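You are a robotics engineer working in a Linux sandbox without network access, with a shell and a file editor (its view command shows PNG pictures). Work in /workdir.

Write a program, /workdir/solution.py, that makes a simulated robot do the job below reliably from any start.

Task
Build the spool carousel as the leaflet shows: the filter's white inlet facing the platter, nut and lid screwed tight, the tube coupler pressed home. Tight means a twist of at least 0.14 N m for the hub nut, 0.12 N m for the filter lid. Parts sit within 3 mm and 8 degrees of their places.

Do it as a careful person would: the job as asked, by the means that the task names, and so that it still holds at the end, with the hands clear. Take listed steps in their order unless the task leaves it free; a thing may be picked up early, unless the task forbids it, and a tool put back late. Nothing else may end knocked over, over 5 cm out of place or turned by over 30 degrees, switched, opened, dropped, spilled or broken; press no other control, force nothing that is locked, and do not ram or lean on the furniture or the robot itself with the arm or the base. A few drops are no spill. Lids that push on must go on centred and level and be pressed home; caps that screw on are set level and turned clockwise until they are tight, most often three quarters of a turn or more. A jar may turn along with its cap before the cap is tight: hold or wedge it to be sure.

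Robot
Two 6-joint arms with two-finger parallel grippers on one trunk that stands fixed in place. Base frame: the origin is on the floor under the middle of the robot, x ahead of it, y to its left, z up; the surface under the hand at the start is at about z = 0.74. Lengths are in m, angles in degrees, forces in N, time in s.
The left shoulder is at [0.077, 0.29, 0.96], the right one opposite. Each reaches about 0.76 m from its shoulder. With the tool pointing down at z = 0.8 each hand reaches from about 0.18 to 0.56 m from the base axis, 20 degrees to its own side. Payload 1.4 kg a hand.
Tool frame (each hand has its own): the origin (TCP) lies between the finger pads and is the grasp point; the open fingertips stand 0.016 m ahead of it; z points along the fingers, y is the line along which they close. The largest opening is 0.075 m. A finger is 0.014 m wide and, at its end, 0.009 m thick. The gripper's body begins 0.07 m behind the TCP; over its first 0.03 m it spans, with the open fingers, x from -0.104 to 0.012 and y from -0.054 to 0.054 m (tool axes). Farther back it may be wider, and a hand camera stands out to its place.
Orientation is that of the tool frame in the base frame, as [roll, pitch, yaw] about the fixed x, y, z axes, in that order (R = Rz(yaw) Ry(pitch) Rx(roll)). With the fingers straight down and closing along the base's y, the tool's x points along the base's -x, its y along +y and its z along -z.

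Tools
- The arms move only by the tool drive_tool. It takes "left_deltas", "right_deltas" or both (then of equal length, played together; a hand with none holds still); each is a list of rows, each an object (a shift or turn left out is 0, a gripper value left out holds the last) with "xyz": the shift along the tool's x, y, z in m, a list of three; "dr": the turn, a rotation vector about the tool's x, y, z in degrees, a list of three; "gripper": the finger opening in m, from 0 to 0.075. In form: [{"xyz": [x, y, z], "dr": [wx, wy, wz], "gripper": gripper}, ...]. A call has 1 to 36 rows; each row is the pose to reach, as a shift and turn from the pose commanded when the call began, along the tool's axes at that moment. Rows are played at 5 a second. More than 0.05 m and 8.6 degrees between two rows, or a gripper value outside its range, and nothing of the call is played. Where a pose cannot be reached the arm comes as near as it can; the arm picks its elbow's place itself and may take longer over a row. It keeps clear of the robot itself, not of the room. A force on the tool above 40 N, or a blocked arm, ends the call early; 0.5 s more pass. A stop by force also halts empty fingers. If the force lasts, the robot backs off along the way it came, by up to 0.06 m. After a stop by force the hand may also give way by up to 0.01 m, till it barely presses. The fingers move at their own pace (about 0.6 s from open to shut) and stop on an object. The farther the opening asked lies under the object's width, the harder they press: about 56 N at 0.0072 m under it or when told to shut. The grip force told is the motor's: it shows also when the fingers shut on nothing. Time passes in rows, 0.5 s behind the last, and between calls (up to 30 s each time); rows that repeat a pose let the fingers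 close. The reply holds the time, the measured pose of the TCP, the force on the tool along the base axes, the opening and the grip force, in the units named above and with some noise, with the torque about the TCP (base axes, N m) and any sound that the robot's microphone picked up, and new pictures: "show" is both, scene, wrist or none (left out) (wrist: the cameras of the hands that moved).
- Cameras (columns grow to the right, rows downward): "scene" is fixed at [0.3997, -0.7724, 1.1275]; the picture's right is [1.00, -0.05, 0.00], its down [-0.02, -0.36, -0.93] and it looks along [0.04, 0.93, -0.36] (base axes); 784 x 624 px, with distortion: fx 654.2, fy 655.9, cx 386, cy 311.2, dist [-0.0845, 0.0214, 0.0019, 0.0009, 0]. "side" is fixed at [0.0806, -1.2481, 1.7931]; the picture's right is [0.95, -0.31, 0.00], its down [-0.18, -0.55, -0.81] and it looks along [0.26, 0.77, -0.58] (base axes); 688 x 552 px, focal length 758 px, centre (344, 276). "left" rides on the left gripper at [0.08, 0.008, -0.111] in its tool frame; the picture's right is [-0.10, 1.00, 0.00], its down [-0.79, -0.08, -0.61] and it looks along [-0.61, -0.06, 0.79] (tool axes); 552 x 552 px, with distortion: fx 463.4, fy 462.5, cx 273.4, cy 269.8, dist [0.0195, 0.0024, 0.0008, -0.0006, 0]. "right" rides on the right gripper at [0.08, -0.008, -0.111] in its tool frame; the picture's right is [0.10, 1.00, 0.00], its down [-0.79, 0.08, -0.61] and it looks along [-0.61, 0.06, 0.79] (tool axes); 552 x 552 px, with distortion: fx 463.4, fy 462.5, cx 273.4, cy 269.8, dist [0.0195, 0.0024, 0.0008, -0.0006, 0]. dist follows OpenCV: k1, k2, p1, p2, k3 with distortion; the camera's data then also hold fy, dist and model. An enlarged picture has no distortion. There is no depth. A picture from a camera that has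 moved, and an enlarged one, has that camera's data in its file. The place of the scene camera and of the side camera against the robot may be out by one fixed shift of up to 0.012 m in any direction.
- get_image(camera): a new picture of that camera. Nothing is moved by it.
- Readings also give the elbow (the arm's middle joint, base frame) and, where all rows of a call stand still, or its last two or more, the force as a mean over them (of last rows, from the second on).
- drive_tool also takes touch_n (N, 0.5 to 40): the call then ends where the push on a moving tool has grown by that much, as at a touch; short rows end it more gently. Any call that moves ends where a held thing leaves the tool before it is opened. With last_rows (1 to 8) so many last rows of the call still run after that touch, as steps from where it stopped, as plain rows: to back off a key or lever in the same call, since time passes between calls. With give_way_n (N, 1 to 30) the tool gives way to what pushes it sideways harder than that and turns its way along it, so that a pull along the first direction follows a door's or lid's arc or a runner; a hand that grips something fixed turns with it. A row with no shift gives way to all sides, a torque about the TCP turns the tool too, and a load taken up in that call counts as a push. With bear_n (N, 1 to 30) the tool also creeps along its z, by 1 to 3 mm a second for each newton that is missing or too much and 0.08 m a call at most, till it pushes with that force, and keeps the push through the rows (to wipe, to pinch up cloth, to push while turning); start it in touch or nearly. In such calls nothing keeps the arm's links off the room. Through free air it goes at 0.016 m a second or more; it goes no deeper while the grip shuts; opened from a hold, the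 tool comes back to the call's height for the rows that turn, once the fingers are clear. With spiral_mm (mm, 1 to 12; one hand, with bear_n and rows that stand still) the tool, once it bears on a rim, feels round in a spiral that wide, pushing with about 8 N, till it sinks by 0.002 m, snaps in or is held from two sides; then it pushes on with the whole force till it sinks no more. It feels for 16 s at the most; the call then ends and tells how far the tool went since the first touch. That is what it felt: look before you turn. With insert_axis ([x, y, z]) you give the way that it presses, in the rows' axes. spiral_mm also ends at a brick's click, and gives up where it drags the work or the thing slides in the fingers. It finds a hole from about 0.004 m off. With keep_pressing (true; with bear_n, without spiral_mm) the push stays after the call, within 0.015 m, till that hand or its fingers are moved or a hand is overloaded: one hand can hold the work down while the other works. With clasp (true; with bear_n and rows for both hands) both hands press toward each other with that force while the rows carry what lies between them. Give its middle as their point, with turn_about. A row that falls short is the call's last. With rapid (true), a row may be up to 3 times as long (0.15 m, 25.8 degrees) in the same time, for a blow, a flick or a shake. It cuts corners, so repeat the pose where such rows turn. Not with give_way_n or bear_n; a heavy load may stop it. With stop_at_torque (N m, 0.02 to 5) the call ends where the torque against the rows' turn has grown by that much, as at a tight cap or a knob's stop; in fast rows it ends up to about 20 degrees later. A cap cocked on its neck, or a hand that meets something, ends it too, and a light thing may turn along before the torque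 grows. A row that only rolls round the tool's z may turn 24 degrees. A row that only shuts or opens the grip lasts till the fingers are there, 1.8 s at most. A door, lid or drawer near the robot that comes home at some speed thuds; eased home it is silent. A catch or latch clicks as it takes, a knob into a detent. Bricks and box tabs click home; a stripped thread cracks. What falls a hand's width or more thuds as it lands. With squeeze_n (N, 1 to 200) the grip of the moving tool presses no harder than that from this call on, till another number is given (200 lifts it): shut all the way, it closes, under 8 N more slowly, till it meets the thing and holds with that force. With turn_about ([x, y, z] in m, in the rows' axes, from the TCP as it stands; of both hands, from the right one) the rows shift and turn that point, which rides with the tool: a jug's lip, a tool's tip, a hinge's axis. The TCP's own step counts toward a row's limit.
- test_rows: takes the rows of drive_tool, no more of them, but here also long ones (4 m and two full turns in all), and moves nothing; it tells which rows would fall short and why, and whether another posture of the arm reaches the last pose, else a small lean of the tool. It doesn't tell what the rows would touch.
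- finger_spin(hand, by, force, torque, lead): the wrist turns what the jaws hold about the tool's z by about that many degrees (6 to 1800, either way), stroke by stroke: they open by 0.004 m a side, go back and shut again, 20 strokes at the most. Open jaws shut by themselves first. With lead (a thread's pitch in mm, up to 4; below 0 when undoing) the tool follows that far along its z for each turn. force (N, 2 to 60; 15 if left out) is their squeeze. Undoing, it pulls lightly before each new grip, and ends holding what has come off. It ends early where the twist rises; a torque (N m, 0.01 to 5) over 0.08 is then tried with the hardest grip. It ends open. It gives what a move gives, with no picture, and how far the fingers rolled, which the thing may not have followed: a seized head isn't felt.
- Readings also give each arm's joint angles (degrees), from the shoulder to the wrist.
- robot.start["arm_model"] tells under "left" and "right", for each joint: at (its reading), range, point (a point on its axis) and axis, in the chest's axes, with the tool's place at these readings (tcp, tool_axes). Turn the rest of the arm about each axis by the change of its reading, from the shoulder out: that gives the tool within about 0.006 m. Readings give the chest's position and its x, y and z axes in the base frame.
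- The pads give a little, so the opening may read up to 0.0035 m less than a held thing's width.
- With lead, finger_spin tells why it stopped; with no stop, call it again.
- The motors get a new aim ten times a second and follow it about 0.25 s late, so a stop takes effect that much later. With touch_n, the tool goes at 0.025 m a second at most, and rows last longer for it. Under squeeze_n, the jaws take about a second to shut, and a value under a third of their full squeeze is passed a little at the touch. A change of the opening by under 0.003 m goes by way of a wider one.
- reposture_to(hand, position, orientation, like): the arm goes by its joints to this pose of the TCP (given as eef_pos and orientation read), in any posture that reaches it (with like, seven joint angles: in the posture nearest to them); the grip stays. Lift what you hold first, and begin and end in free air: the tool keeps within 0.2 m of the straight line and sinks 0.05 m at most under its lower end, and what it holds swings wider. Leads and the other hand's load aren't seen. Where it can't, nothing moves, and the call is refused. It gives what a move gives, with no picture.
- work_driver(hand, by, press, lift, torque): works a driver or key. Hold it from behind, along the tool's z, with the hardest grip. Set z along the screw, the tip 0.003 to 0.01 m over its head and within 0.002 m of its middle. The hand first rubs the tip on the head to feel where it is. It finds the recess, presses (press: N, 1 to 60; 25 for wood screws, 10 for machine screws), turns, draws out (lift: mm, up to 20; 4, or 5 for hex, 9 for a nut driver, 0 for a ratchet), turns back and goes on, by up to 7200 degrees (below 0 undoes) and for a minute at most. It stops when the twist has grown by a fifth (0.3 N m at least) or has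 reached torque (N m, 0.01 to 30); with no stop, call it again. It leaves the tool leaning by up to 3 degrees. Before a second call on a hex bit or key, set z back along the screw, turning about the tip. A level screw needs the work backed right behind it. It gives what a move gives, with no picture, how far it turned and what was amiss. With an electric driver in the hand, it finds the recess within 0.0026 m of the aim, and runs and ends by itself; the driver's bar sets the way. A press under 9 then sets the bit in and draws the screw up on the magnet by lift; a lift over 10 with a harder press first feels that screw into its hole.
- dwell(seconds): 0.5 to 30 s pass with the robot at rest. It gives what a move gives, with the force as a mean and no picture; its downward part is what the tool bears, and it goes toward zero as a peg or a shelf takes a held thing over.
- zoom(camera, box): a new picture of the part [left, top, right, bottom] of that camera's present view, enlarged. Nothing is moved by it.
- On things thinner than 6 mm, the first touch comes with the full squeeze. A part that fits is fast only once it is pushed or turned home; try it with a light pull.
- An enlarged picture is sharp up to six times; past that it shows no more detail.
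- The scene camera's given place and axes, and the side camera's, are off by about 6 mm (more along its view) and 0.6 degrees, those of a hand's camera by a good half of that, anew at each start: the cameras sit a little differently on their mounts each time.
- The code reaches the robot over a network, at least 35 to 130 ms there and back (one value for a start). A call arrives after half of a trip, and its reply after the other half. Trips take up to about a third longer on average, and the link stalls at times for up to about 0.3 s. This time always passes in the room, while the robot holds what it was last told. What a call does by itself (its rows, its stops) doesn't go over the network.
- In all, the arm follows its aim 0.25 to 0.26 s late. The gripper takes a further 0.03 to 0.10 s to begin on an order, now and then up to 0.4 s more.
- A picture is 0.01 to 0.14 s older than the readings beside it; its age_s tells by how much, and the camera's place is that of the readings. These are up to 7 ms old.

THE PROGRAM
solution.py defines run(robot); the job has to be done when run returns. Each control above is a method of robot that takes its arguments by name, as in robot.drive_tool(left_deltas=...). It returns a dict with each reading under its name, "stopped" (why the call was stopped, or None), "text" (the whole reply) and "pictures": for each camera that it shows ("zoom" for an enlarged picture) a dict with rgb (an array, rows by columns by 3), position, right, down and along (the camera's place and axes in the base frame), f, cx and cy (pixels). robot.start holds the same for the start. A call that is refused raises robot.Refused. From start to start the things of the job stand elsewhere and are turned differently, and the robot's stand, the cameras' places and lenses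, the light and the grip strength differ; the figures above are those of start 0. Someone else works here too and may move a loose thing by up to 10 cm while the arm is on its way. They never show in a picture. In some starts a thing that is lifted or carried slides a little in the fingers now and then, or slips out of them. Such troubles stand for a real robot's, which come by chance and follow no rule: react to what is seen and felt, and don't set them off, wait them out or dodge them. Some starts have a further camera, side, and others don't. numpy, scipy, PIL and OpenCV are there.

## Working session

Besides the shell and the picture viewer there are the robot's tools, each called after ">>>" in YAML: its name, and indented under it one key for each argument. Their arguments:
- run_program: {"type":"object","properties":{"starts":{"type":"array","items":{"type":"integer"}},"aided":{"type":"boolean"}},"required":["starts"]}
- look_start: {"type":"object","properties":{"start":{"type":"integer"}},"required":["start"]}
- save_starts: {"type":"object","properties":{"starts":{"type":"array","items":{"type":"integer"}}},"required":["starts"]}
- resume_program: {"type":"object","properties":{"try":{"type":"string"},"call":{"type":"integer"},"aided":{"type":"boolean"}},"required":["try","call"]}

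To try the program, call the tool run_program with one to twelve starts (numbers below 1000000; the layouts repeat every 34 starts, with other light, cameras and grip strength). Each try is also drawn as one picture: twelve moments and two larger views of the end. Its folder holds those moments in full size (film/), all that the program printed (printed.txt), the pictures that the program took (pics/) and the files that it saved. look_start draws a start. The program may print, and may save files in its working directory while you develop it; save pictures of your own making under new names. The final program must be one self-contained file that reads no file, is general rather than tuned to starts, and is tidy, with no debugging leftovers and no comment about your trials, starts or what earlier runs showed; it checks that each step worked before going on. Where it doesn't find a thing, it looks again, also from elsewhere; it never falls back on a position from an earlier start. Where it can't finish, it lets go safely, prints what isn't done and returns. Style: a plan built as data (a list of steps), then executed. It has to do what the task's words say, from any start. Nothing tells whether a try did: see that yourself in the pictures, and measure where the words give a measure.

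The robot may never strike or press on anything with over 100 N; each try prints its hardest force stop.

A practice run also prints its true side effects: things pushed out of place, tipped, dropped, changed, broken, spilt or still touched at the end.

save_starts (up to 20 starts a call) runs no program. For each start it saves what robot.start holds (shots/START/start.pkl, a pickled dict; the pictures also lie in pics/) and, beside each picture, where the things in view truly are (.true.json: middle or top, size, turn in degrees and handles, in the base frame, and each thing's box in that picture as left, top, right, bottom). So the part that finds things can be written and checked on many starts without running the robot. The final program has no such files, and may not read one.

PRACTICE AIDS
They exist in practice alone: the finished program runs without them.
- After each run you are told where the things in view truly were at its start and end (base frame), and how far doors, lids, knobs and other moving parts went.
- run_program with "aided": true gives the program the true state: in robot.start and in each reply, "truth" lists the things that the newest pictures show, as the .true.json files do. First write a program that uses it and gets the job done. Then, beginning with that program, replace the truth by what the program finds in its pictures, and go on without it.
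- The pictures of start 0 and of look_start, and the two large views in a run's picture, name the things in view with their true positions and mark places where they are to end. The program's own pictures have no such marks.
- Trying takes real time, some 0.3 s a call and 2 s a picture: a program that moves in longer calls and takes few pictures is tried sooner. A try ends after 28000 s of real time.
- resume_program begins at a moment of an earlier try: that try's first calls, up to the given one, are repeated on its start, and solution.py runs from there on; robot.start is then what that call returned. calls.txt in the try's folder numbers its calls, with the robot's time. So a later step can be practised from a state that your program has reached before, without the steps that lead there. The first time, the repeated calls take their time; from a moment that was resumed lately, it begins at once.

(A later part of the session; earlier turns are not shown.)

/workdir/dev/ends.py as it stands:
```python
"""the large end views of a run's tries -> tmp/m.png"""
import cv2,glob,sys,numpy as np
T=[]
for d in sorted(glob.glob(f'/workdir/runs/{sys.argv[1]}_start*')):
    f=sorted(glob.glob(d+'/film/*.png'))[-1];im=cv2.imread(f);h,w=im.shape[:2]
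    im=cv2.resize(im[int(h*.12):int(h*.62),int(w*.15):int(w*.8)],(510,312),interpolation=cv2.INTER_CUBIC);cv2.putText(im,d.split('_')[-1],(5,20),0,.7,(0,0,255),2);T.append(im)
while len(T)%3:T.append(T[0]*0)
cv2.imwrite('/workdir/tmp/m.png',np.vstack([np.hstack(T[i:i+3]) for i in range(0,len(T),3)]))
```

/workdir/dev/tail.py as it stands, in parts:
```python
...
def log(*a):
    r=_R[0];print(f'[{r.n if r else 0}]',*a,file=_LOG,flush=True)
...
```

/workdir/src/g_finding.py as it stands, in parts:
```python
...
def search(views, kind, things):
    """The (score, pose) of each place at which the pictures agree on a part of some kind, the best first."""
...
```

```bash
cd /workdir && mv old/src_037 old/src_039 && export OMP_NUM_THREADS=1 && cat dev/sum.sh && dev/sum.sh 039 ; python3 dev/ends.py 039
```

```text
#!/bin/bash
# sum.sh RUN : troubles, misses and detours of each try
for d in runs/$1_start*; do echo "== $d $(tail -1 $d/log.txt | cut -c1-40)"; awk '/STEP/{s=$3} /TROUBLE|MISS|VIA|CRASH|base found|Error| slid /{if($0!~/ slid /||0)print "  "s": "substr($0,1,130)}' $d/log.txt | head -${2:-14}; done
== runs/039_start101 [605] END real 1730
  bearing: [252]   MISS
== runs/039_start102 [645] END real 1901
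  post: [466] TROUBLE the post does not sit right
  coupler: [604] coupler right 4.53 at 624 -50 765 yaw 40 pitch 40 VIA [ 0.4  -0.16]
== runs/039_start34 [654] END real 1798
  cage: [52]   base found 0.90 340 (-10.1 58.6 -0.4 | 0.0 0.0 -0.1)
  cage: [52] TROUBLE the base was not where it had been
  nut: [306]   MISS
  nut: [314]   MISS
  coupler: [613] coupler right 4.64 at 624 -51 765 yaw 42 pitch 40 VIA [ 0.38 -0.1 ]
== runs/039_start35 [687] END real 2055
  ball: [175] post left 7.05 at 551 84 821 yaw -4 pitch 20 VIA [0.38 0.3 ]
  nut: [483] TROUBLE the right arm was stopped: stopped in row 1 (right hand): the held thing left the tool; the commanded pose is now th
== runs/039_start62 [619] END real 1985
== runs/039_start67 [622] END real 1661
== runs/039_start69 [650] END real 1752
  ball: [175] post left 7.03 at 552 84 821 yaw 0 pitch 20 VIA [0.38 0.3 ]
  adapter: [253]   MISS
== runs/039_start96 [681] END real 1859
  bearing: [285]   MISS
  washer: [312]   MISS
```

View /workdir/tmp/m.png

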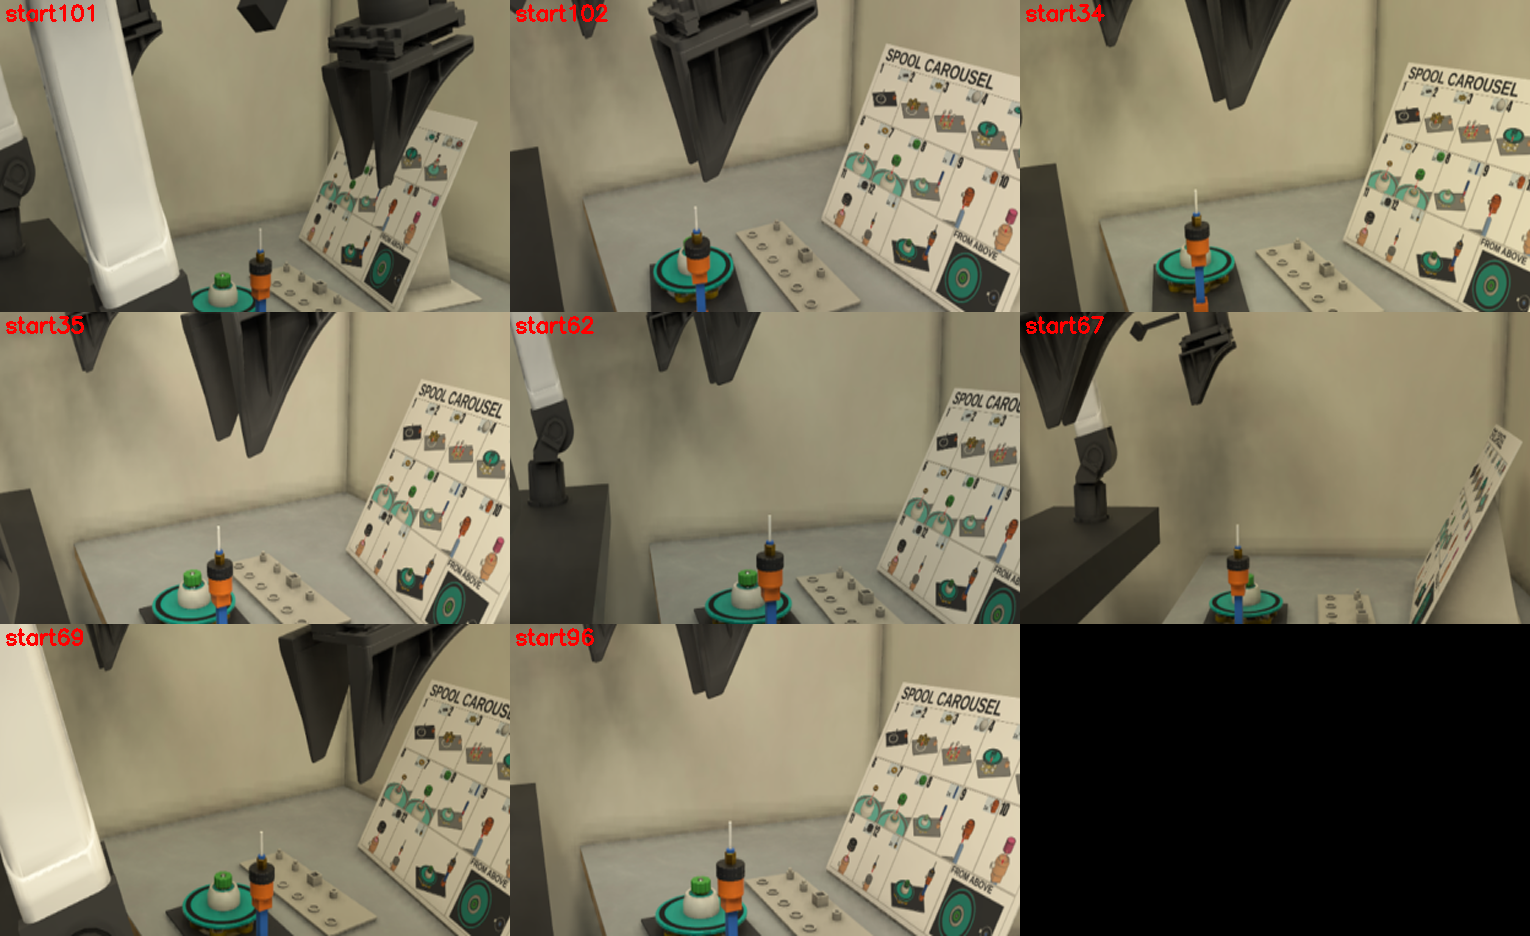

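```bash
cd /workdir && awk '/STEP nut/{p=1} /STEP post/{p=0} p' runs/039_start35/log.txt | cut -c1-170 | (head -25; echo ...; tail -45)
```

```text
[292] STEP nut t 622.6
[292] nut right 1.45 at 241 -194 759 yaw 81 pitch 5 
[296]   measure nut 0.61 0.97 56 (-0.2 0.3 -0.4 | -0.2 0.0 -0.1)
[296]   measure nut 0.43 0.97 59 (-0.2 0.7 2.5 | 15.7 -0.9 0.6)
[296]   grasp 1.32 at 242 -194 759 yaw 81 pitch 5
[299]   measure nut 0.64 0.98 52 (1.2 -0.1 -0.3 | -0.0 0.1 0.7)
[299]   measure nut 0.39 0.89 59 (1.4 1.9 9.8 | 42.6 1.7 -14.0)
[299]   grasp 1.23 at 244 -194 759 yaw 82 pitch 5
[301]   down [0.34 0.81 0.02] q3 145
[302]   shut 26.7 22.8 [0.4  0.89 0.11]
[303]   put 0.66 at 363 64 849 yaw -270 pitch 5
[305]   held 0.34 46 (-0.4 1.2 0.1 | -0.0 1.6 -0.1)
[305]   slid 0.95 44 (2.8 1.7 -4.1 | 0.6 1.4 -3.7)
[305]   base 0.90 42 (0.2 0.1 -1.6 | -0.0 0.1 0.0) z -1.1
[305]   close 0.83 53 (-0.0 0.1 -0.0 | 0.0 -0.0 -0.0)
[306]   settled [ 0.46  0.44 19.74]
[308]   held 0.90 44 (0.5 -0.1 -0.2 | 0.0 -0.4 -0.2)
[308]   base 0.94 36 (0.1 -0.8 0.5 | -0.0 -0.1 -0.1) z -0.6
[308]   close 0.94 36 (0.0 0.0 -0.0 | -0.0 0.0 -0.0)
[308]   before [ 0.48  1.8  19.04] q3 58
[309]   sunk to 6: [-0.27  1.58  7.17] [ 0.9 -0.2  1.1] 
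[310]   bear 6 [-0.22  1.07  3.77]
[311]   bear 3 [0.23 2.01 4.98]
[311]   range (np.int64(75), np.int64(-155)) [ 51.11  54.83  58.97  60.92  83.1  -37.84]
[312]   turn 40 at -40 [1.43 1.97 4.28] [-4.1 -4.   2.8] [-0.01  0.04  0.12] 
...
[467]   turn 2241 at -81 [ -0.21   0.61 -10.48] [2.3 2.4 7.7] [0.09 0.03 0.33] 
[468]   turn 2244 at -84 [ -0.63   0.62 -10.44] [3.8 5.3 7.8] [ 0.11 -0.06  0.28] 
[469]   turn 2247 at -87 [ -1.17   0.43 -10.54] [3.2 4.2 8.9] [0.11 0.   0.24] 
[470]   turn 2250 at -90 [ -1.56   0.82 -10.57] [3.3 4.4 7.6] [ 0.12 -0.01  0.28] 
[471]   turn 2253 at -93 [ -1.97   0.88 -10.61] [2.6 3.8 7.5] [ 0.11 -0.02  0.34] 
[472]   turn 2256 at -96 [ -2.61   1.06 -10.63] [3.6 3.9 7.3] [ 0.16 -0.08  0.35] 
[473]   turn 2259 at -99 [ -2.9    1.31 -10.79] [1.9 3.1 7.3] [ 0.15 -0.08  0.36] 
[474]   turn 2262 at -102 [ -3.44   1.5  -10.81] [1.2 3.7 7.5] [ 0.17 -0.14  0.33] 
[475]   turn 2265 at -105 [ -4.34   2.53 -10.68] [2.1 3.9 8.4] [ 0.07 -0.03  0.17] 
[476]   turn 2268 at -108 [ -4.85   2.81 -10.82] [0.1 1.1 6.4] [ 0.1  -0.16  0.19] 
[477]   turn 2271 at -111 [ -4.96   3.28 -10.76] [-0.2  2.6  6.4] [ 0.12 -0.15  0.23] 
[478]   turn 2274 at -114 [ -5.32   3.86 -10.45] [3.5 6.7 7.9] [-0.12 -0.01  0.29] 
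[479]   turn 2277 at -117 [ -5.95   4.48 -10.48] [-0.2  3.6  6.3] [-0.06 -0.08  0.12] 
[480]   turn 2285 at -125 [-7.3   7.23 -9.77] [-2.2  1.8  1.6] [ 0.   -0.06  0.06] 
[483] TROUBLE the right arm was stopped: stopped in row 1 (right hand): the held thing left the tool; the commanded pose is now the measured one
[485] STEP nut t 959.5
[485]   base 0.80 212 (2.1 -0.3 0.9 | 0.0 -0.1 -0.3) z 0.3
[486]   measure nut 0.96 0.91 18 (1.1 -0.3 -0.8 | 0.9 0.0 -11.1)
[490]   measure nut 0.74 0.94 46 (0.5 -0.3 -0.4 | -0.0 -0.2 -0.7)
[490]   grasp 1.30 at 364 63 811 yaw -38 pitch 0
[493]   measure nut 0.75 0.94 46 (-0.3 0.2 -0.2 | -0.0 -0.2 -0.2)
[493]   grasp 1.46 at 364 63 811 yaw -38 pitch 0
[494]   down [ 0.27 -0.69  0.62] q3 86
[495]   shut 26.2 22.4 [ 0.22 -0.53  1.65]
[496]   bear 6 [-1.54  0.1  -2.56]
[497]   bear 3 [-1.22 -0.04 -2.18]
[497]   range (np.int64(120), np.int64(-120)) [37.33 42.15 85.6  51.15 87.9   0.03]
[498]   turn 2293 at -8 [-1.12 -0.8  -1.91] [-0.9  2.   3.4] [0.02 0.01 0.28] 
[499]   turn 2296 at -11 [-1.54 -0.52 -2.92] [ 2.6 -2.   7. ] [0.06 0.08 0.31] 
[500]   turn 2299 at -14 [-1.67 -0.74 -3.64] [-2.7  2.7  9. ] [ 0.01 -0.01  0.31] 
[501]   turn 2302 at -17 [-1.6  -0.71 -3.55] [ 2.5 -2.5  8. ] [0.1  0.06 0.3 ] 
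[502]   turn 2305 at -20 [-1.72 -0.7  -3.8 ] [ 2.  -2.2  6.5] [ 0.03 -0.01  0.24] 
[503]   turn 2308 at -23 [-1.67 -0.65 -4.15] [ 2.3 -1.7  6.8] [ 0.03 -0.03  0.21] 
[504]   turn 2311 at -26 [-1.81 -0.74 -4.6 ] [ 1.8 -3.3  8. ] [-0.01  0.02  0.18] 
[505]   turn 2314 at -29 [-2.03 -0.84 -4.99] [ 1.8 -2.4  7.8] [ 0.07 -0.02  0.15] 
[506]   turn 2322 at -37 [-2.15  0.02 -4.41] [ 4.6 -3.3  3.1] [0.03 0.02 0.33] 
[507]   turn 2325 at -40 [-2.44 -0.27 -5.71] [ 3.1 -4.1  7.4] [0.1  0.   0.24] 
[508]   turn 2328 at -43 [-2.53 -0.26 -6.18] [ 2.1 -2.4  8.2] [ 0.01 -0.04  0.22] 
[509]   turn 2331 at -46 [-2.7   0.01 -6.62] [ 2.4 -2.7  7.5] [ 0.09 -0.1   0.15] 
[510]   turn 2339 at -54 [-2.81  1.4  -6.18] [ 3.7 -3.   3.5] [0.07 0.06 0.29] 
[511]   turn 2342 at -57 [-2.92  2.02 -6.91] [ 2.4 -2.7  8.2] [ 0.06 -0.02  0.39] 
[512]   turn 2345 at -60 [-3.05  2.43 -6.97] [ 2.4 -2.8  9. ] [-0.01 -0.06  0.42] 
[513]   turn 2345 at -60 [-2.27  2.66 -6.38] [-4.   4.7  0.9] [-0.11 -0.13  0.36] 
[515]   base 0.74 202 (-0.8 -0.2 0.1 | -0.1 0.2 -0.1) z 0.5
[516]   measure nut 0.94 0.96 45 (-0.9 -0.9 -1.3 | -1.2 -0.3 -13.9)
```

```bash
cd /workdir && awk '/STEP post/{p=1} /STEP housing/{p=0} p' runs/039_start102/log.txt | cut -c1-170; echo; awk '/STEP nut/{p=1} /STEP post/{p=0} p' runs/039_start34/log.txt | cut -c1-170 | head -60
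```

```text
[441] STEP post t 882.3
[441] post left 4.63 at 559 43 821 yaw -4 pitch 30 
[445]   measure post 0.60 0.94 91 (1.0 -0.7 -0.0 | 0.2 0.0 -6.5)
[445]   measure post 0.58 0.95 91 (0.9 0.4 -0.5 | 0.1 -0.3 4.1)
[445]   measure post 0.36 0.99 85 (111.8 -11.8 -0.0 | -125.9 11.1 126.4)
[445]   grasp 4.59 at 560 43 821 yaw -11 pitch 30
[448]   measure post 0.58 0.90 91 (0.4 1.7 -0.0 | -0.0 -0.2 10.4)
[448]   measure post 0.60 0.91 91 (-0.7 1.9 -0.1 | 0.1 0.2 10.2)
[448]   measure post 0.47 0.99 100 (106.8 -32.0 0.0 | -120.8 29.1 124.2)
[448]   grasp 4.69 at 560 44 821 yaw -0 pitch 30
[450]   down [0.49 0.66 0.29] q3 57
[451]   shut 11.3 24.9 [0.07 1.12 0.39]
[452]   put 3.29 at 344 -49 863 yaw -102 pitch 30
[454]   held 0.53 71 (-1.3 -0.1 -0.8 | 0.1 1.3 0.5)
[454]   slid 0.94 70 (0.5 -0.5 -2.6 | -0.1 0.8 -1.3)
[454]   base 0.80 119 (-1.4 0.2 -0.6 | -0.3 0.2 0.1) z -0.1
[454]   close 0.86 241 (0.1 -0.3 -0.3 | -0.0 0.1 -0.1)
[455]   settled [-0.6   0.77 24.54]
[457]   held 0.92 58 (-0.1 0.1 -0.1 | 0.1 0.2 1.6)
[457]   base 0.89 147 (0.4 -0.1 0.0 | 0.1 -0.0 0.1) z -0.4
[457]   close 0.94 291 (0.0 -0.1 -0.1 | -0.0 0.0 -0.0)
[457]   before [-1.    0.99 24.66] q3 92
[458]   sunk to 14: [-0.29 -0.27 13.72] [-2.  -0.1  0.5] 
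[459]   sunk to 0: [ 0.09 -0.51  0.98] [ 0.4 -0.5  2. ] 
[460]   press 3 [-0.17 -0.2   0.27] [-2.7  2.2  0.3] 
[461]   press 7 [-0.65  0.92 -1.86] [-1.7  1.2  7.1] 
[462]   press 11 [-0.79  1.2  -2.53] [ 0.6 -0.6 12.3] 
[463]   eased [-0.2  -0.74 -0.62]
[465]   base 0.94 138 (0.3 -1.1 0.9 | 0.1 -0.1 -0.1) z 0.4
[466]   measure post 0.65 0.81 90 (-0.9 -2.4 6.3 | -1.2 0.4 -0.9)
[466] TROUBLE the post does not sit right
[468] STEP post t 933.9
[468]   base 0.94 127 (0.0 -0.0 -0.1 | -0.1 0.0 -0.0) z 0.4
[469]   measure post 0.90 0.97 69 (-0.3 -0.6 -1.2 | 1.0 -0.2 1.1)
[473]   measure post 0.83 0.95 73 (0.3 0.0 0.4 | -0.3 -0.0 0.1)
[473]   measure post 0.82 0.95 74 (0.3 0.2 0.6 | -0.1 -0.7 -179.9)
[473]   grasp 0.21 at 343 -53 820 yaw 78 pitch -5
[476]   measure post 0.85 0.94 72 (-0.4 -0.6 -0.2 | -0.2 0.0 -0.2)
[476]   grasp 0.21 at 343 -54 820 yaw 78 pitch -6
[477]   down [-0.67 -0.67  0.41] q3 84
[478]   shut 11.0 27.1 [-0.73 -0.82  0.7 ]
[479]   press 3 [ 0.19  0.74 -1.65] [2.9 3.4 1.7] 
[480]   press 7 [ 0.2   0.89 -2.14] [3.8 4.6 6. ] 
[481]   press 11 [-0.53  0.96 -2.72] [ 2.6  3.  10.4] 
[482]   eased [-0.29 -0.15 -1.51]
[484]   base 0.84 175 (0.9 0.4 0.1 | 0.1 -0.0 -0.0) z 0.5
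[485]   measure post 0.88 0.93 72 (-0.6 -2.1 -0.3 | -1.5 0.1 0.0)

[284] STEP nut t 582.0
[284] nut right 2.04 at 341 -290 760 yaw 3 pitch 15 
[288]   measure nut 0.75 0.97 50 (0.6 0.3 -0.6 | 0.0 0.1 -3.5)
[288]   grasp 2.03 at 341 -289 759 yaw 3 pitch 15
[291]   measure nut 0.87 0.96 50 (0.8 0.0 -0.5 | -0.1 -0.2 0.7)
[291]   grasp 2.04 at 342 -289 759 yaw 3 pitch 15
[292]   down [-0.48  0.79 -0.04] q3 138
[293]   shut 26.6 21.9 [-0.31  1.08  0.25]
[294]   put 1.44 at 357 119 851 yaw -262 pitch 15
[296]   held 0.78 45 (2.1 0.6 -0.7 | 0.1 0.4 0.1)
[296]   slid 0.93 45 (3.2 0.7 -1.7 | 0.1 -1.3 0.3)
[296]   base 0.92 37 (0.8 -1.3 -2.2 | 0.0 0.2 -0.4) z -0.8
[296]   close 0.86 51 (-0.0 -0.1 0.1 | 0.0 -0.0 0.0)
[301]   settled [-0.47  1.02 20.52]
[303]   held 0.89 46 (0.2 0.3 -0.1 | -0.0 -0.2 -0.4)
[303]   base 0.85 33 (-2.3 1.9 0.1 | -0.1 0.0 0.3) z -0.6
[303]   close 0.78 41 (-0.0 -0.1 0.0 | 0.0 -0.0 0.0)
[303]   before [ 1.53 -0.64 20.34] q3 46
[304]   sunk to 6: [ 1.86 -2.08 10.93] [-0.6 -1.6  3.6] 
[305]   bear 6 [ 1.31 -1.8  10.27]
[306]   bear 3 [ 1.73 -1.77 11.37]
[306]   MISS
[308]   held 0.80 45 (0.3 -0.0 -0.7 | 0.0 0.4 -0.4)
[308]   slid 0.89 45 (1.3 0.0 -1.5 | 0.2 0.1 -0.1)
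[308]   base 0.94 32 (2.1 -0.9 0.8 | 0.0 -0.1 -0.3) z 0.3
[308]   close 0.85 40 (0.0 0.0 -0.0 | 0.0 0.0 0.0)
[309]   settled [-0.11 -0.27 20.25]
[311]   held 0.87 45 (-0.1 -0.2 0.0 | -0.1 -0.1 0.0)
[311]   base 0.93 28 (-0.4 -1.2 -1.0 | -0.1 0.0 -0.0) z -0.8
[311]   close 0.85 34 (0.0 0.0 -0.0 | 0.0 0.1 0.0)
[311]   before [ 0.41  0.78 21.34] q3 46
[312]   sunk to 6: [-0.13 -0.48 11.08] [-0.1 -0.7  3.6] 
[313]   bear 6 [-0.46 -0.16 10.52]
[314]   bear 3 [ 0.03  0.01 11.58]
[314]   MISS
[316]   held 0.89 45 (0.8 0.0 -0.9 | -0.1 0.2 -0.1)
[316]   base 0.97 34 (0.7 0.9 1.3 | 0.1 -0.1 0.0) z 0.5
[316]   close 0.89 43 (0.0 0.0 0.0 | 0.0 0.0 0.0)
[318]   settled [ 0.34  0.35 18.57]
[320]   held 0.86 45 (0.8 0.2 -0.7 | -0.1 0.4 0.0)
[320]   base 1.00 27 (-0.6 -1.2 -1.4 | -0.2 0.0 -0.1) z -0.9
[320]   close 0.96 27 (-0.0 -0.1 0.0 | -0.0 -0.0 -0.0)
[320]   before [ 0.85  1.4  20.16] q3 46
[321]   sunk to 6: [0.74 0.97 8.84] [ 2.9  3.9 -0.2] 
[322]   bear 6 [0.21 1.2  5.52]
[323]   bear 3 [0.54 1.41 6.  ]
[323]   range (np.int64(45), np.int64(-135)) [ 54.82  60.49  48.78  59.01  79.77 -47.08]
[324]   turn 40 at -40 [1.58 2.11 5.76] [1.3 0.7 1.2] [0.01 0.03 0.05] 
[325]   turn 80 at -80 [3.16 1.93 5.16] [-3.  -6.4  2.8] [0.06 0.   0.05] 
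[326]   turn 120 at -120 [4.12 0.28 5.1 ] [-1.1 -6.   4.5] [-0.09  0.06  0.09] 
[327]   turn 135 at -135 [ 3.97 -0.59  5.13] [-3.4 -4.9  4.3] [-0.05  0.02  0.06] 
[330]   back [ 0.85 -0.62 -0.24]
[331]   shut 26.6
[332]   turn 175 at 5 [ 0.08 -0.28  6.69] [6.8 9.4 3.5] [-0.09  0.23  0.06] 
[333]   turn 215 at -35 [0.94 0.36 6.27] [4.4 6.1 2.7] [-0.06  0.11  0.08] 
[334]   turn 255 at -75 [1.43 1.2  5.54] [-2.5 -5.3  4.1] [0.03 0.03 0.06] 
[335]   turn 295 at -115 [2.38 0.76 5.53] [-2.8 -6.4  3.2] [ 0.01 -0.05  0.09] 
[336]   turn 315 at -135 [2.54 0.78 5.4 ] [-3.  -6.5  3.9] [-0.06  0.05  0.07] 
[339]   back [ 0.63 -0.21 -0.53]
[340]   shut 26.7
```

```bash
cd /workdir && cat > dev/an72.py <<'EOF'
import glob,re,sys,numpy as np
for f in sorted(sum((glob.glob(f'/workdir/runs/{r}_start*/log.txt') for r in sys.argv[2:]),[])):
    step=None;seq=[];grip=None
    for l in open(f):
        m=re.search(r'STEP (\w+)',l)
        if m: step=m.group(1)
        if step==sys.argv[1]:
            m=re.search(r'turn (-?\d+) at .*\[\s*(\S+)\s+(\S+)\s+([-\d.]+)\s*\]\s*\S*$',l)
            if m: seq.append((int(m.group(1)),float(m.group(4))))
            m=re.search(r'shut \S+ ([\d.]+) ',l)
            if m: grip=m.group(1)
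            if 'TROUBLE' in l: seq.append((-1,np.nan))
    t=np.array([s[1] for s in seq]);base=np.nanpercentile(t,30)
    big=[i for i in range(len(t)) if t[i]>base+0.091]
    i0=big[0] if big else len(t)
    print(f.split('/')[3],'grip',grip,f'base {base:.2f} first {seq[i0][0] if big else None} end {seq[-1][0]}:',' '.join('X' if np.isnan(x) else f'{x*100:.0f}' for x in t[max(i0-2,0):][-46:]))
EOF
python3 dev/an72.py nut 039 035 034 033; echo; python3 dev/an72.py lid 039 035 034
```

```text
033_start100 grip 25.3 base 0.07 first 2154 end 2178: 8 16 23 27 29 28 32 43 35 33 28 22
033_start134 grip 23.3 base 0.07 first 2151 end 2186: 10 13 19 22 14 22 30 31 30 29 35 44 38 27
033_start37 grip 21.0 base 0.05 first 2141 end 2200: 8 9 18 13 20 20 18 15 23 28 25 22 30 27 33 44 30 22 34 35 39 34
033_start38 grip 24.6 base 0.06 first 2149 end 2217: 5 7 16 18 22 23 24 23 25 9 20 24 28 29 27 37 33 29 23 19 22 27 35 41 31
033_start39 grip 27.0 base 0.07 first 2155 end 2191: 6 14 19 25 27 26 24 23 25 29 27 32 31 38 49 46
033_start40 grip 20.8 base 0.07 first 2151 end 2172: 7 8 20 21 17 31 26 30 37 43 38
033_start41 grip 21.0 base 0.07 first 2155 end 2182: 16 14 23 24 22 22 27 27 29 30 43 45 39
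033_start68 grip 21.4 base 0.05 first 2155 end 2179: 6 11 22 24 32 31 30 29 33 38 42 45
034_start43 grip 22.2 base 0.06 first 2154 end 2193: 8 11 16 25 20 21 19 21 31 31 35 31 27 36 33 29 19
034_start44 grip 25.9 base 0.06 first 2146 end 2172: 4 8 15 19 23 28 31 25 38 41 31
034_start45 grip 21.2 base 0.06 first 2149 end 2182: 8 12 16 20 22 26 22 25 26 27 28 34 42 43 43
034_start46 grip 21.4 base 0.06 first 2141 end 2167: 15 12 17 17 15 29 30 31 43 37 28
034_start47 grip 21.7 base 0.06 first 2152 end 2194: 7 12 21 21 20 25 33 26 29 39 33 27 20 31 34 38 49 43
034_start49 grip 22.4 base 0.06 first 2157 end 2264: 13 14 21 19 23 24 22 23 20 13 22 30 27 26 26 25 20 20 22 28 39 32 30 15 22 34 6 16 13 32 41 46 40
034_start50 grip 21.1 base 0.05 first 2155 end 2203: 9 14 19 16 19 24 25 24 27 28 31 21 22 22 20 21 33 34 42 40
034_start75 grip 21.5 base 0.05 first 2146 end 2185: 8 6 16 21 17 21 27 28 25 24 24 25 33 29 42 45 40
035_start168 grip 24.4 base 0.07 first 2146 end 2173: 10 14 20 17 26 29 26 38 32 29 29 29 29
035_start52 grip 24.0 base 0.07 first 2149 end 2211: 9 14 18 19 25 26 29 35 29 28 28 26 16 25 33 33 33 30 26 27 33 39 31
035_start54 grip 20.5 base 0.08 first 2155 end 2185: 14 9 24 26 25 31 26 31 37 32 39 33 34 33
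035_start55 grip 23.9 base 0.06 first 2149 end 2191: 5 12 17 26 22 26 26 29 32 29 22 26 26 24 33 39 41 38
035_start56 grip 20.9 base 0.05 first 2157 end 2196: 8 14 23 26 26 22 23 23 28 30 28 29 34 34 29 26 26
035_start57 grip 23.0 base 0.08 first 2153 end 2206: 8 15 24 27 12 20 30 26 29 32 31 29 22 25 17 27 31 39 43 31
035_start59 grip 21.1 base 0.05 first 2151 end 2196: 9 14 18 20 22 25 18 19 22 21 24 25 31 24 29 35 29 24 22
035_start60 grip 23.2 base 0.06 first 2149 end 2185: 11 10 19 20 25 21 23 25 26 30 29 31 34 43 46 37
039_start101 grip 25.7 base 0.06 first 2149 end 2173: 7 8 23 18 20 21 26 30 32 38 38 36
039_start102 grip 21.3 base 0.05 first 2155 end 2185: 11 13 26 18 20 25 27 31 28 30 29 36 33 19
039_start34 grip 21.9 base 0.06 first 2155 end 2176: 6 14 23 19 23 26 32 26 35 43 38
039_start35 grip 22.4 base 0.07 first 2155 end 2345: 18 19 19 25 33 36 30 28 23 18 22 20 30 30 39 33 28 24 28 34 35 36 33 17 19 23 29 12 6 X 28 31 31 30 24 21 18 15 33 24 22 15 29 39 42 36
039_start62 grip 23.8 base 0.06 first 2152 end 2179: 10 12 21 23 27 23 25 25 28 24 35 38 35
039_start67 grip 25.8 base 0.06 first 2149 end 2182: 6 8 19 17 29 24 25 26 25 30 33 29 26 28 25
039_start69 grip 21.7 base 0.06 first 2155 end 2179: 10 14 22 27 27 29 31 28 26 26 26 20
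039_start96 grip 22.8 base 0.06 first 456 end 2227: 11 9 10 2 10 4 6 8 4 7 8 7 8 10 8 5 6 4 21 18 22 18 13 24 23 30 29 28 31 33 30 28 24 18 18 24 34 39 33 27 25 23 34 40 38 33

034_start43 grip 22.6 base 0.06 first 720 end 750: 6 14 19 16 16 19 20 25 26 27 27 28 31 28 16 21 28 31 40 43 30 19 9 5 -2 -5
034_start44 grip 25.2 base 0.08 first 720 end 729: 10 12 20 21 22 21 27 27 26 27 26 38 34 18 11 4 4 -2 -3
034_start45 grip 26.0 base 0.07 first 734 end 765: 9 13 21 26 21 24 25 28 3 11 26 26 28 18 31 44 21 12 3 -3 -2
034_start46 grip 21.0 base 0.07 first 739 end 745: 12 15 20 24 30 25 19 26 32 30 37 45 27 16 7 2 -4 -6
034_start47 grip 22.1 base 0.07 first 737 end 755: 7 7 17 20 17 19 24 26 25 26 30 21 21 35 40 21 14 4 -3 -4
034_start49 grip 23.9 base 0.07 first 736 end 748: 13 13 21 26 21 19 23 29 29 24 27 38 38 18 11 10 -3 -5
034_start50 grip 20.2 base 0.06 first 735 end 744: 8 13 19 16 23 24 27 31 31 26 31 36 11 10 5 -3 -6
034_start75 grip 20.5 base 0.07 first 731 end 743: 16 16 17 26 19 27 27 25 31 29 22 29 34 46 24 14 5 4 0 -6
035_start168 grip 24.6 base 0.08 first 720 end 732: 10 9 19 18 21 22 19 26 26 27 25 33 41 21 15 2 1 -6
035_start52 grip 24.3 base 0.07 first 730 end 745: 11 15 22 21 23 31 28 27 33 31 29 27 3 0 -4
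035_start54 grip 20.4 base 0.07 first 734 end 768: 10 11 18 20 22 21 22 27 6 10 24 25 28 29 30 37 39 20 10 5 1 -3
035_start55 grip 24.7 base 0.06 first 723 end 732: 15 14 16 16 20 25 23 27 24 26 35 36 18 13 5 -1 -4
035_start56 grip 21.5 base 0.08 first 725 end 734: 10 11 18 19 17 23 23 29 26 29 38 40 16 8 12 0 -6
035_start57 grip 22.6 base 0.08 first 724 end 757: 8 15 19 19 14 24 32 31 5 4 19 25 30 36 47 25 9 3 1 -6
035_start59 grip 22.5 base 0.07 first 728 end 734: 11 15 19 20 22 24 22 26 24 28 35 44 18 13 4 4 -7 -5
035_start60 grip 23.7 base 0.07 first 728 end 749: 10 12 17 18 16 21 23 21 25 28 26 27 26 26 33 35 18 12 5 -5 -5
039_start101 grip 25.3 base 0.07 first 731 end 734: 10 12 18 20 28 23 26 27 32 42 25 9 3 -2 -3
039_start102 grip 21.6 base 0.05 first 725 end 728: 8 11 18 16 22 22 25 26 27 33 40 23 13 6 2 -3 -3
039_start34 grip 21.5 base 0.06 first 728 end 734: 9 13 18 23 24 26 31 28 30 39 32 10 4 4 -2 -3
039_start35 grip 20.1 base 0.07 first 728 end 737: 10 12 20 19 21 20 16 17 24 27 23 33 34 23 12 2 4 -5 -4
039_start62 grip 23.7 base 0.06 first 725 end 731: 8 13 20 19 21 25 25 23 23 35 35 25 13 4 0 -5
039_start67 grip 25.6 base 0.07 first 723 end 738: 7 11 19 17 17 21 22 27 28 26 30 33 33 12 6 -2 -3
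039_start69 grip 21.5 base 0.07 first 731 end 737: 12 15 19 18 19 23 23 26 26 28 33 39 20 11 5 2 -3 0
039_start96 grip 23.9 base 0.06 first 725 end 737: 6 11 16 14 19 21 20 22 22 30 28 33 34 13 4 5 -6 -5
```

```bash
cd /workdir && cat src/c_parts.py
```

```text
# ---------------------------------------------------------------------------------------------
# The kit. Each part has its origin in the middle of its underside; the base has it under the axle.
# ---------------------------------------------------------------------------------------------

def at(x=0.0, y=0.0, z=0.0, turn=0.0):
    """A pose given in mm and degrees."""
    return pose(rot(UP * turn * DEG), np.array([x, y, z]) * MM)


def make_base():
    wall = [(x, side * x, z) for x, z in ((6.2, 6), (10.2, 6), (10.2, 26), (7.2, 26), (6.2, 25)) for side in (-1, 1)]
    return Shape([plate('dark', (-71.9, 139.9), (-71.9, 71.9), (1.8, 6), 0.8), tube('steel', 36, 48, 6, 6.05),
                  Turned('steel', [(0, 6), (3.87, 6), (3.87, 65.6), (2.9, 67), (0, 67)])]
                 + [Convex('orange', wall, at(120, turn=a)) for a in range(0, 360, 90)], 2 * np.pi)


def make_cage():
    solids = [tube('yellow', 4.4, 12, 0, 17.2)]
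    for turn in range(0, 360, 60):
        pocket = at(turn=turn) @ at(42)
        solids += [tube('yellow', 9.95, 13.5, 0, 6.1, pocket), block('yellow', (11, 29.5), (-3, 3), (0, 4.5), at(turn=turn)),
                   block('yellow', (12.5, 29.5), (-3, 3), (0, 4.5), pocket @ at(turn=120))]
    return Shape(solids, 60 * DEG)


def make_housing():
    cup = [(0, 14.6), (15.4, 14.6), (16, 15.2), (16, 32.2), (13.45, 32.2), (13.45, 37.8), (10.55, 37.8), (10.55, 18), (0, 18)]
    inlet = [(0, 15.5), (4, 15.5), (4, 21.2), (4.9, 24.2), (0, 24.2)]
    return Shape([prism('orange', 4, [(10.2, 0), (10.2, 14.6)]), Turned('orange', cup),
                  Turned('pale', inlet, pose(rot([0, -np.pi / 2, 0]), UP * 24.3 * MM))], 2 * np.pi)


def make_tray():
    pin = [(0, 6), (6.5, 6), (6.5, 16), (3.5, 16), (3.5, 21), (0, 21)]
    return Shape([block('pale', (-140, 140), (-50, 50), (2, 6)), block('pale', (-10, 10), (-10, 10), (6, 18), at(0, 27.5)),
                  tube('pale', 3.2, 6.8, 6, 15, at(55, 27.5))]
                 + [Turned('pale', pin, at(x, 27.5)) for x in (-115, -60)]
                 + [tube('pale', 6.5, 9.5, 6, 9, at(x, -27.3)) for x in range(-115, 116, 46)], 2 * np.pi)


def make_leaflet():
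    """The leaning sheet, known by the teal disc in its lower corner."""
    sheet = pose(rot([0, -61.7 * DEG, 0]), np.array([-21.7, 0, 3.4]) * MM)
    return Shape([block('pale', (0, 297), (-85, 334), (-3, 0), sheet), block('dark', (11, 79.7), (-65.3, 34.9), (0, 0.05), sheet),
                  tube('teal', 12, 29.5, 0.05, 0.1, sheet @ at(45.8))], 2 * np.pi)


SHAPES = {
    'base': make_base(), 'cage': make_cage(), 'housing': make_housing(), 'tray': make_tray(), 'leaflet': make_leaflet(),
    'ball': Shape([Ball('steel', 9.5)]),
    'platter': Shape([disc('teal', 4.6, 65, 4, 0.8), tube('dark', 52, 60, 4, 4.3),
                      Turned('teal', [(4.6, 4), (17, 4), (17, 25.3), (16.3, 26), (11.4, 26), (11.4, 19), (4.6, 19)])]),
    'adapter': Shape([Turned('pale', [(17.45, 0), (25.75, 0), (25.75, 11.7), (21.65, 21.8), (17.45, 21.8)])]),
    'bearing': Shape([disc('steel', 4.05, 11, 7, 0.55), tube('red', 6, 9.42, 7, 7.03)]),
    'washer': Shape([disc('yellow', 4.6, 9.95, 2, 0.45)]),
    'nut': Shape([disc('green', 4.4, 14.2, 12, 0.3, lobes=(10, 1.75))], 36 * DEG),
    'post': Shape([prism('blue', 4, [(5, 0), (6.03, 1), (6.03, 79), (5, 80)], flat=0.8)], 90 * DEG),
    'felt': Shape([disc('pink', 0, 10, 19.2, 0.95)]),
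    'lid': Shape([disc('dark', 3.2, 17.6, 12.7, 0.45, lobes=(18, 0.88))], 20 * DEG),
    'coupler': Shape([Turned('yellow', [(0, 0), (2, 0), (2.95, 1.2), (2.95, 6), (0, 6)]), prism('yellow', 6, [(6, 6), (6, 17)]),
                      tube('blue', 0, 5.03, 17, 20), tube('pale', 0, 2, 20, 46)], 60 * DEG),
}
POST_IN_HOLDER = Shape([prism('blue', 4, [(6.03, 11.2), (6.03, 79), (5, 80)], flat=0.8)], 90 * DEG)
CUP, INLET = Shape(SHAPES['housing'].solids[:-1]), Shape(SHAPES['housing'].solids[-1:])
TRAY_SEATS = {'bearing': at(-115, 27.5, 16), 'washer': at(-60, 27.5, 16), 'post': at(0, 27.5, 6)}


def lying(radius, roll=0.0):
    """The pose of a part that has fallen on its side."""
    return at(z=radius) @ pose(rot([0, np.pi / 2, 0])) @ at(turn=roll)


@dataclass(frozen=True)
class Spot:
    """How a grey part shows from above: a disc, at some height, that is brighter (sign 1) or darker than a ring."""
    height: float
    disc: float
    ring: float
    sign: int
    least: float


@dataclass(frozen=True)
class Hold:
    """Where the fingers take a part: its width there, their ends' height and how much higher these may be, in mm.

    sides: the yaws, in degrees, from which the hand may come; squeeze: how hard it holds, in N;
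    shown: the least share of its edges that a picture of it in the fingers must show.
    """
    width: float
    tips: float
    slack: float = 4.0
    sides: tuple = tuple(range(0, 360, 10))
    squeeze: float = 25
    shown: float = 0.6

    @property
    def opening(self):
        """How far the fingers are open, in m, as they come down on it."""
        return (self.width + 11) * MM


@dataclass(frozen=True)
class Kind:
    """cue: the colour or the Spot that gives a part away; rests: the poses in which it may lie;
    fallen: how it is held if it lies on its side and `hold` will not do for that."""
    cue: object
    hold: Hold = None
    rests: tuple = (at(),)
    fallen: Hold = None


# In the order in which they are searched for: what has been found helps to find the rest.
KINDS = {
    'leaflet': Kind('teal'),
    'platter': Kind('teal', Hold(34, 10, shown=0.3)),
    'cage': Kind('yellow', Hold(24, 8, shown=0.3)),
    'bearing': Kind('red', Hold(22, 2.5, slack=2), (at(z=16), at())),
    'washer': Kind('yellow', Hold(20, -4, slack=3), (at(z=16), at())),
    'tray': Kind('pale'),
    'post': Kind('blue', Hold(12, 58, sides=(0, 90, 180, 270), shown=0.3), (at(z=6), lying(6))),
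    'housing': Kind('orange', Hold(32, 16, sides=(*range(0, 41, 10), *range(140, 221, 10), *range(320, 360, 10)), shown=0.3),
                    (at(), lying(16, 90), lying(16, 0), lying(16, -90))),
    'nut': Kind('green', Hold(27.5, 3)),
    'felt': Kind('pink', Hold(20, 10), (at(), lying(10))),
    'coupler': Kind('blue', Hold(12, 9.5, sides=tuple(range(30, 360, 60)), squeeze=40), (at(), lying(6)),
                    Hold(4, 29, slack=6, squeeze=40)),
    'adapter': Kind(Spot(22, 13, 19.5, -1, 10), Hold(51.5, 3)),
    'lid': Kind(Spot(8, 14, 27, -1, 20), Hold(35, 3)),
    'ball': Kind(Spot(13, 2.5, 8, 1, 12), Hold(19, 4.5, slack=3, shown=0)),
}
```

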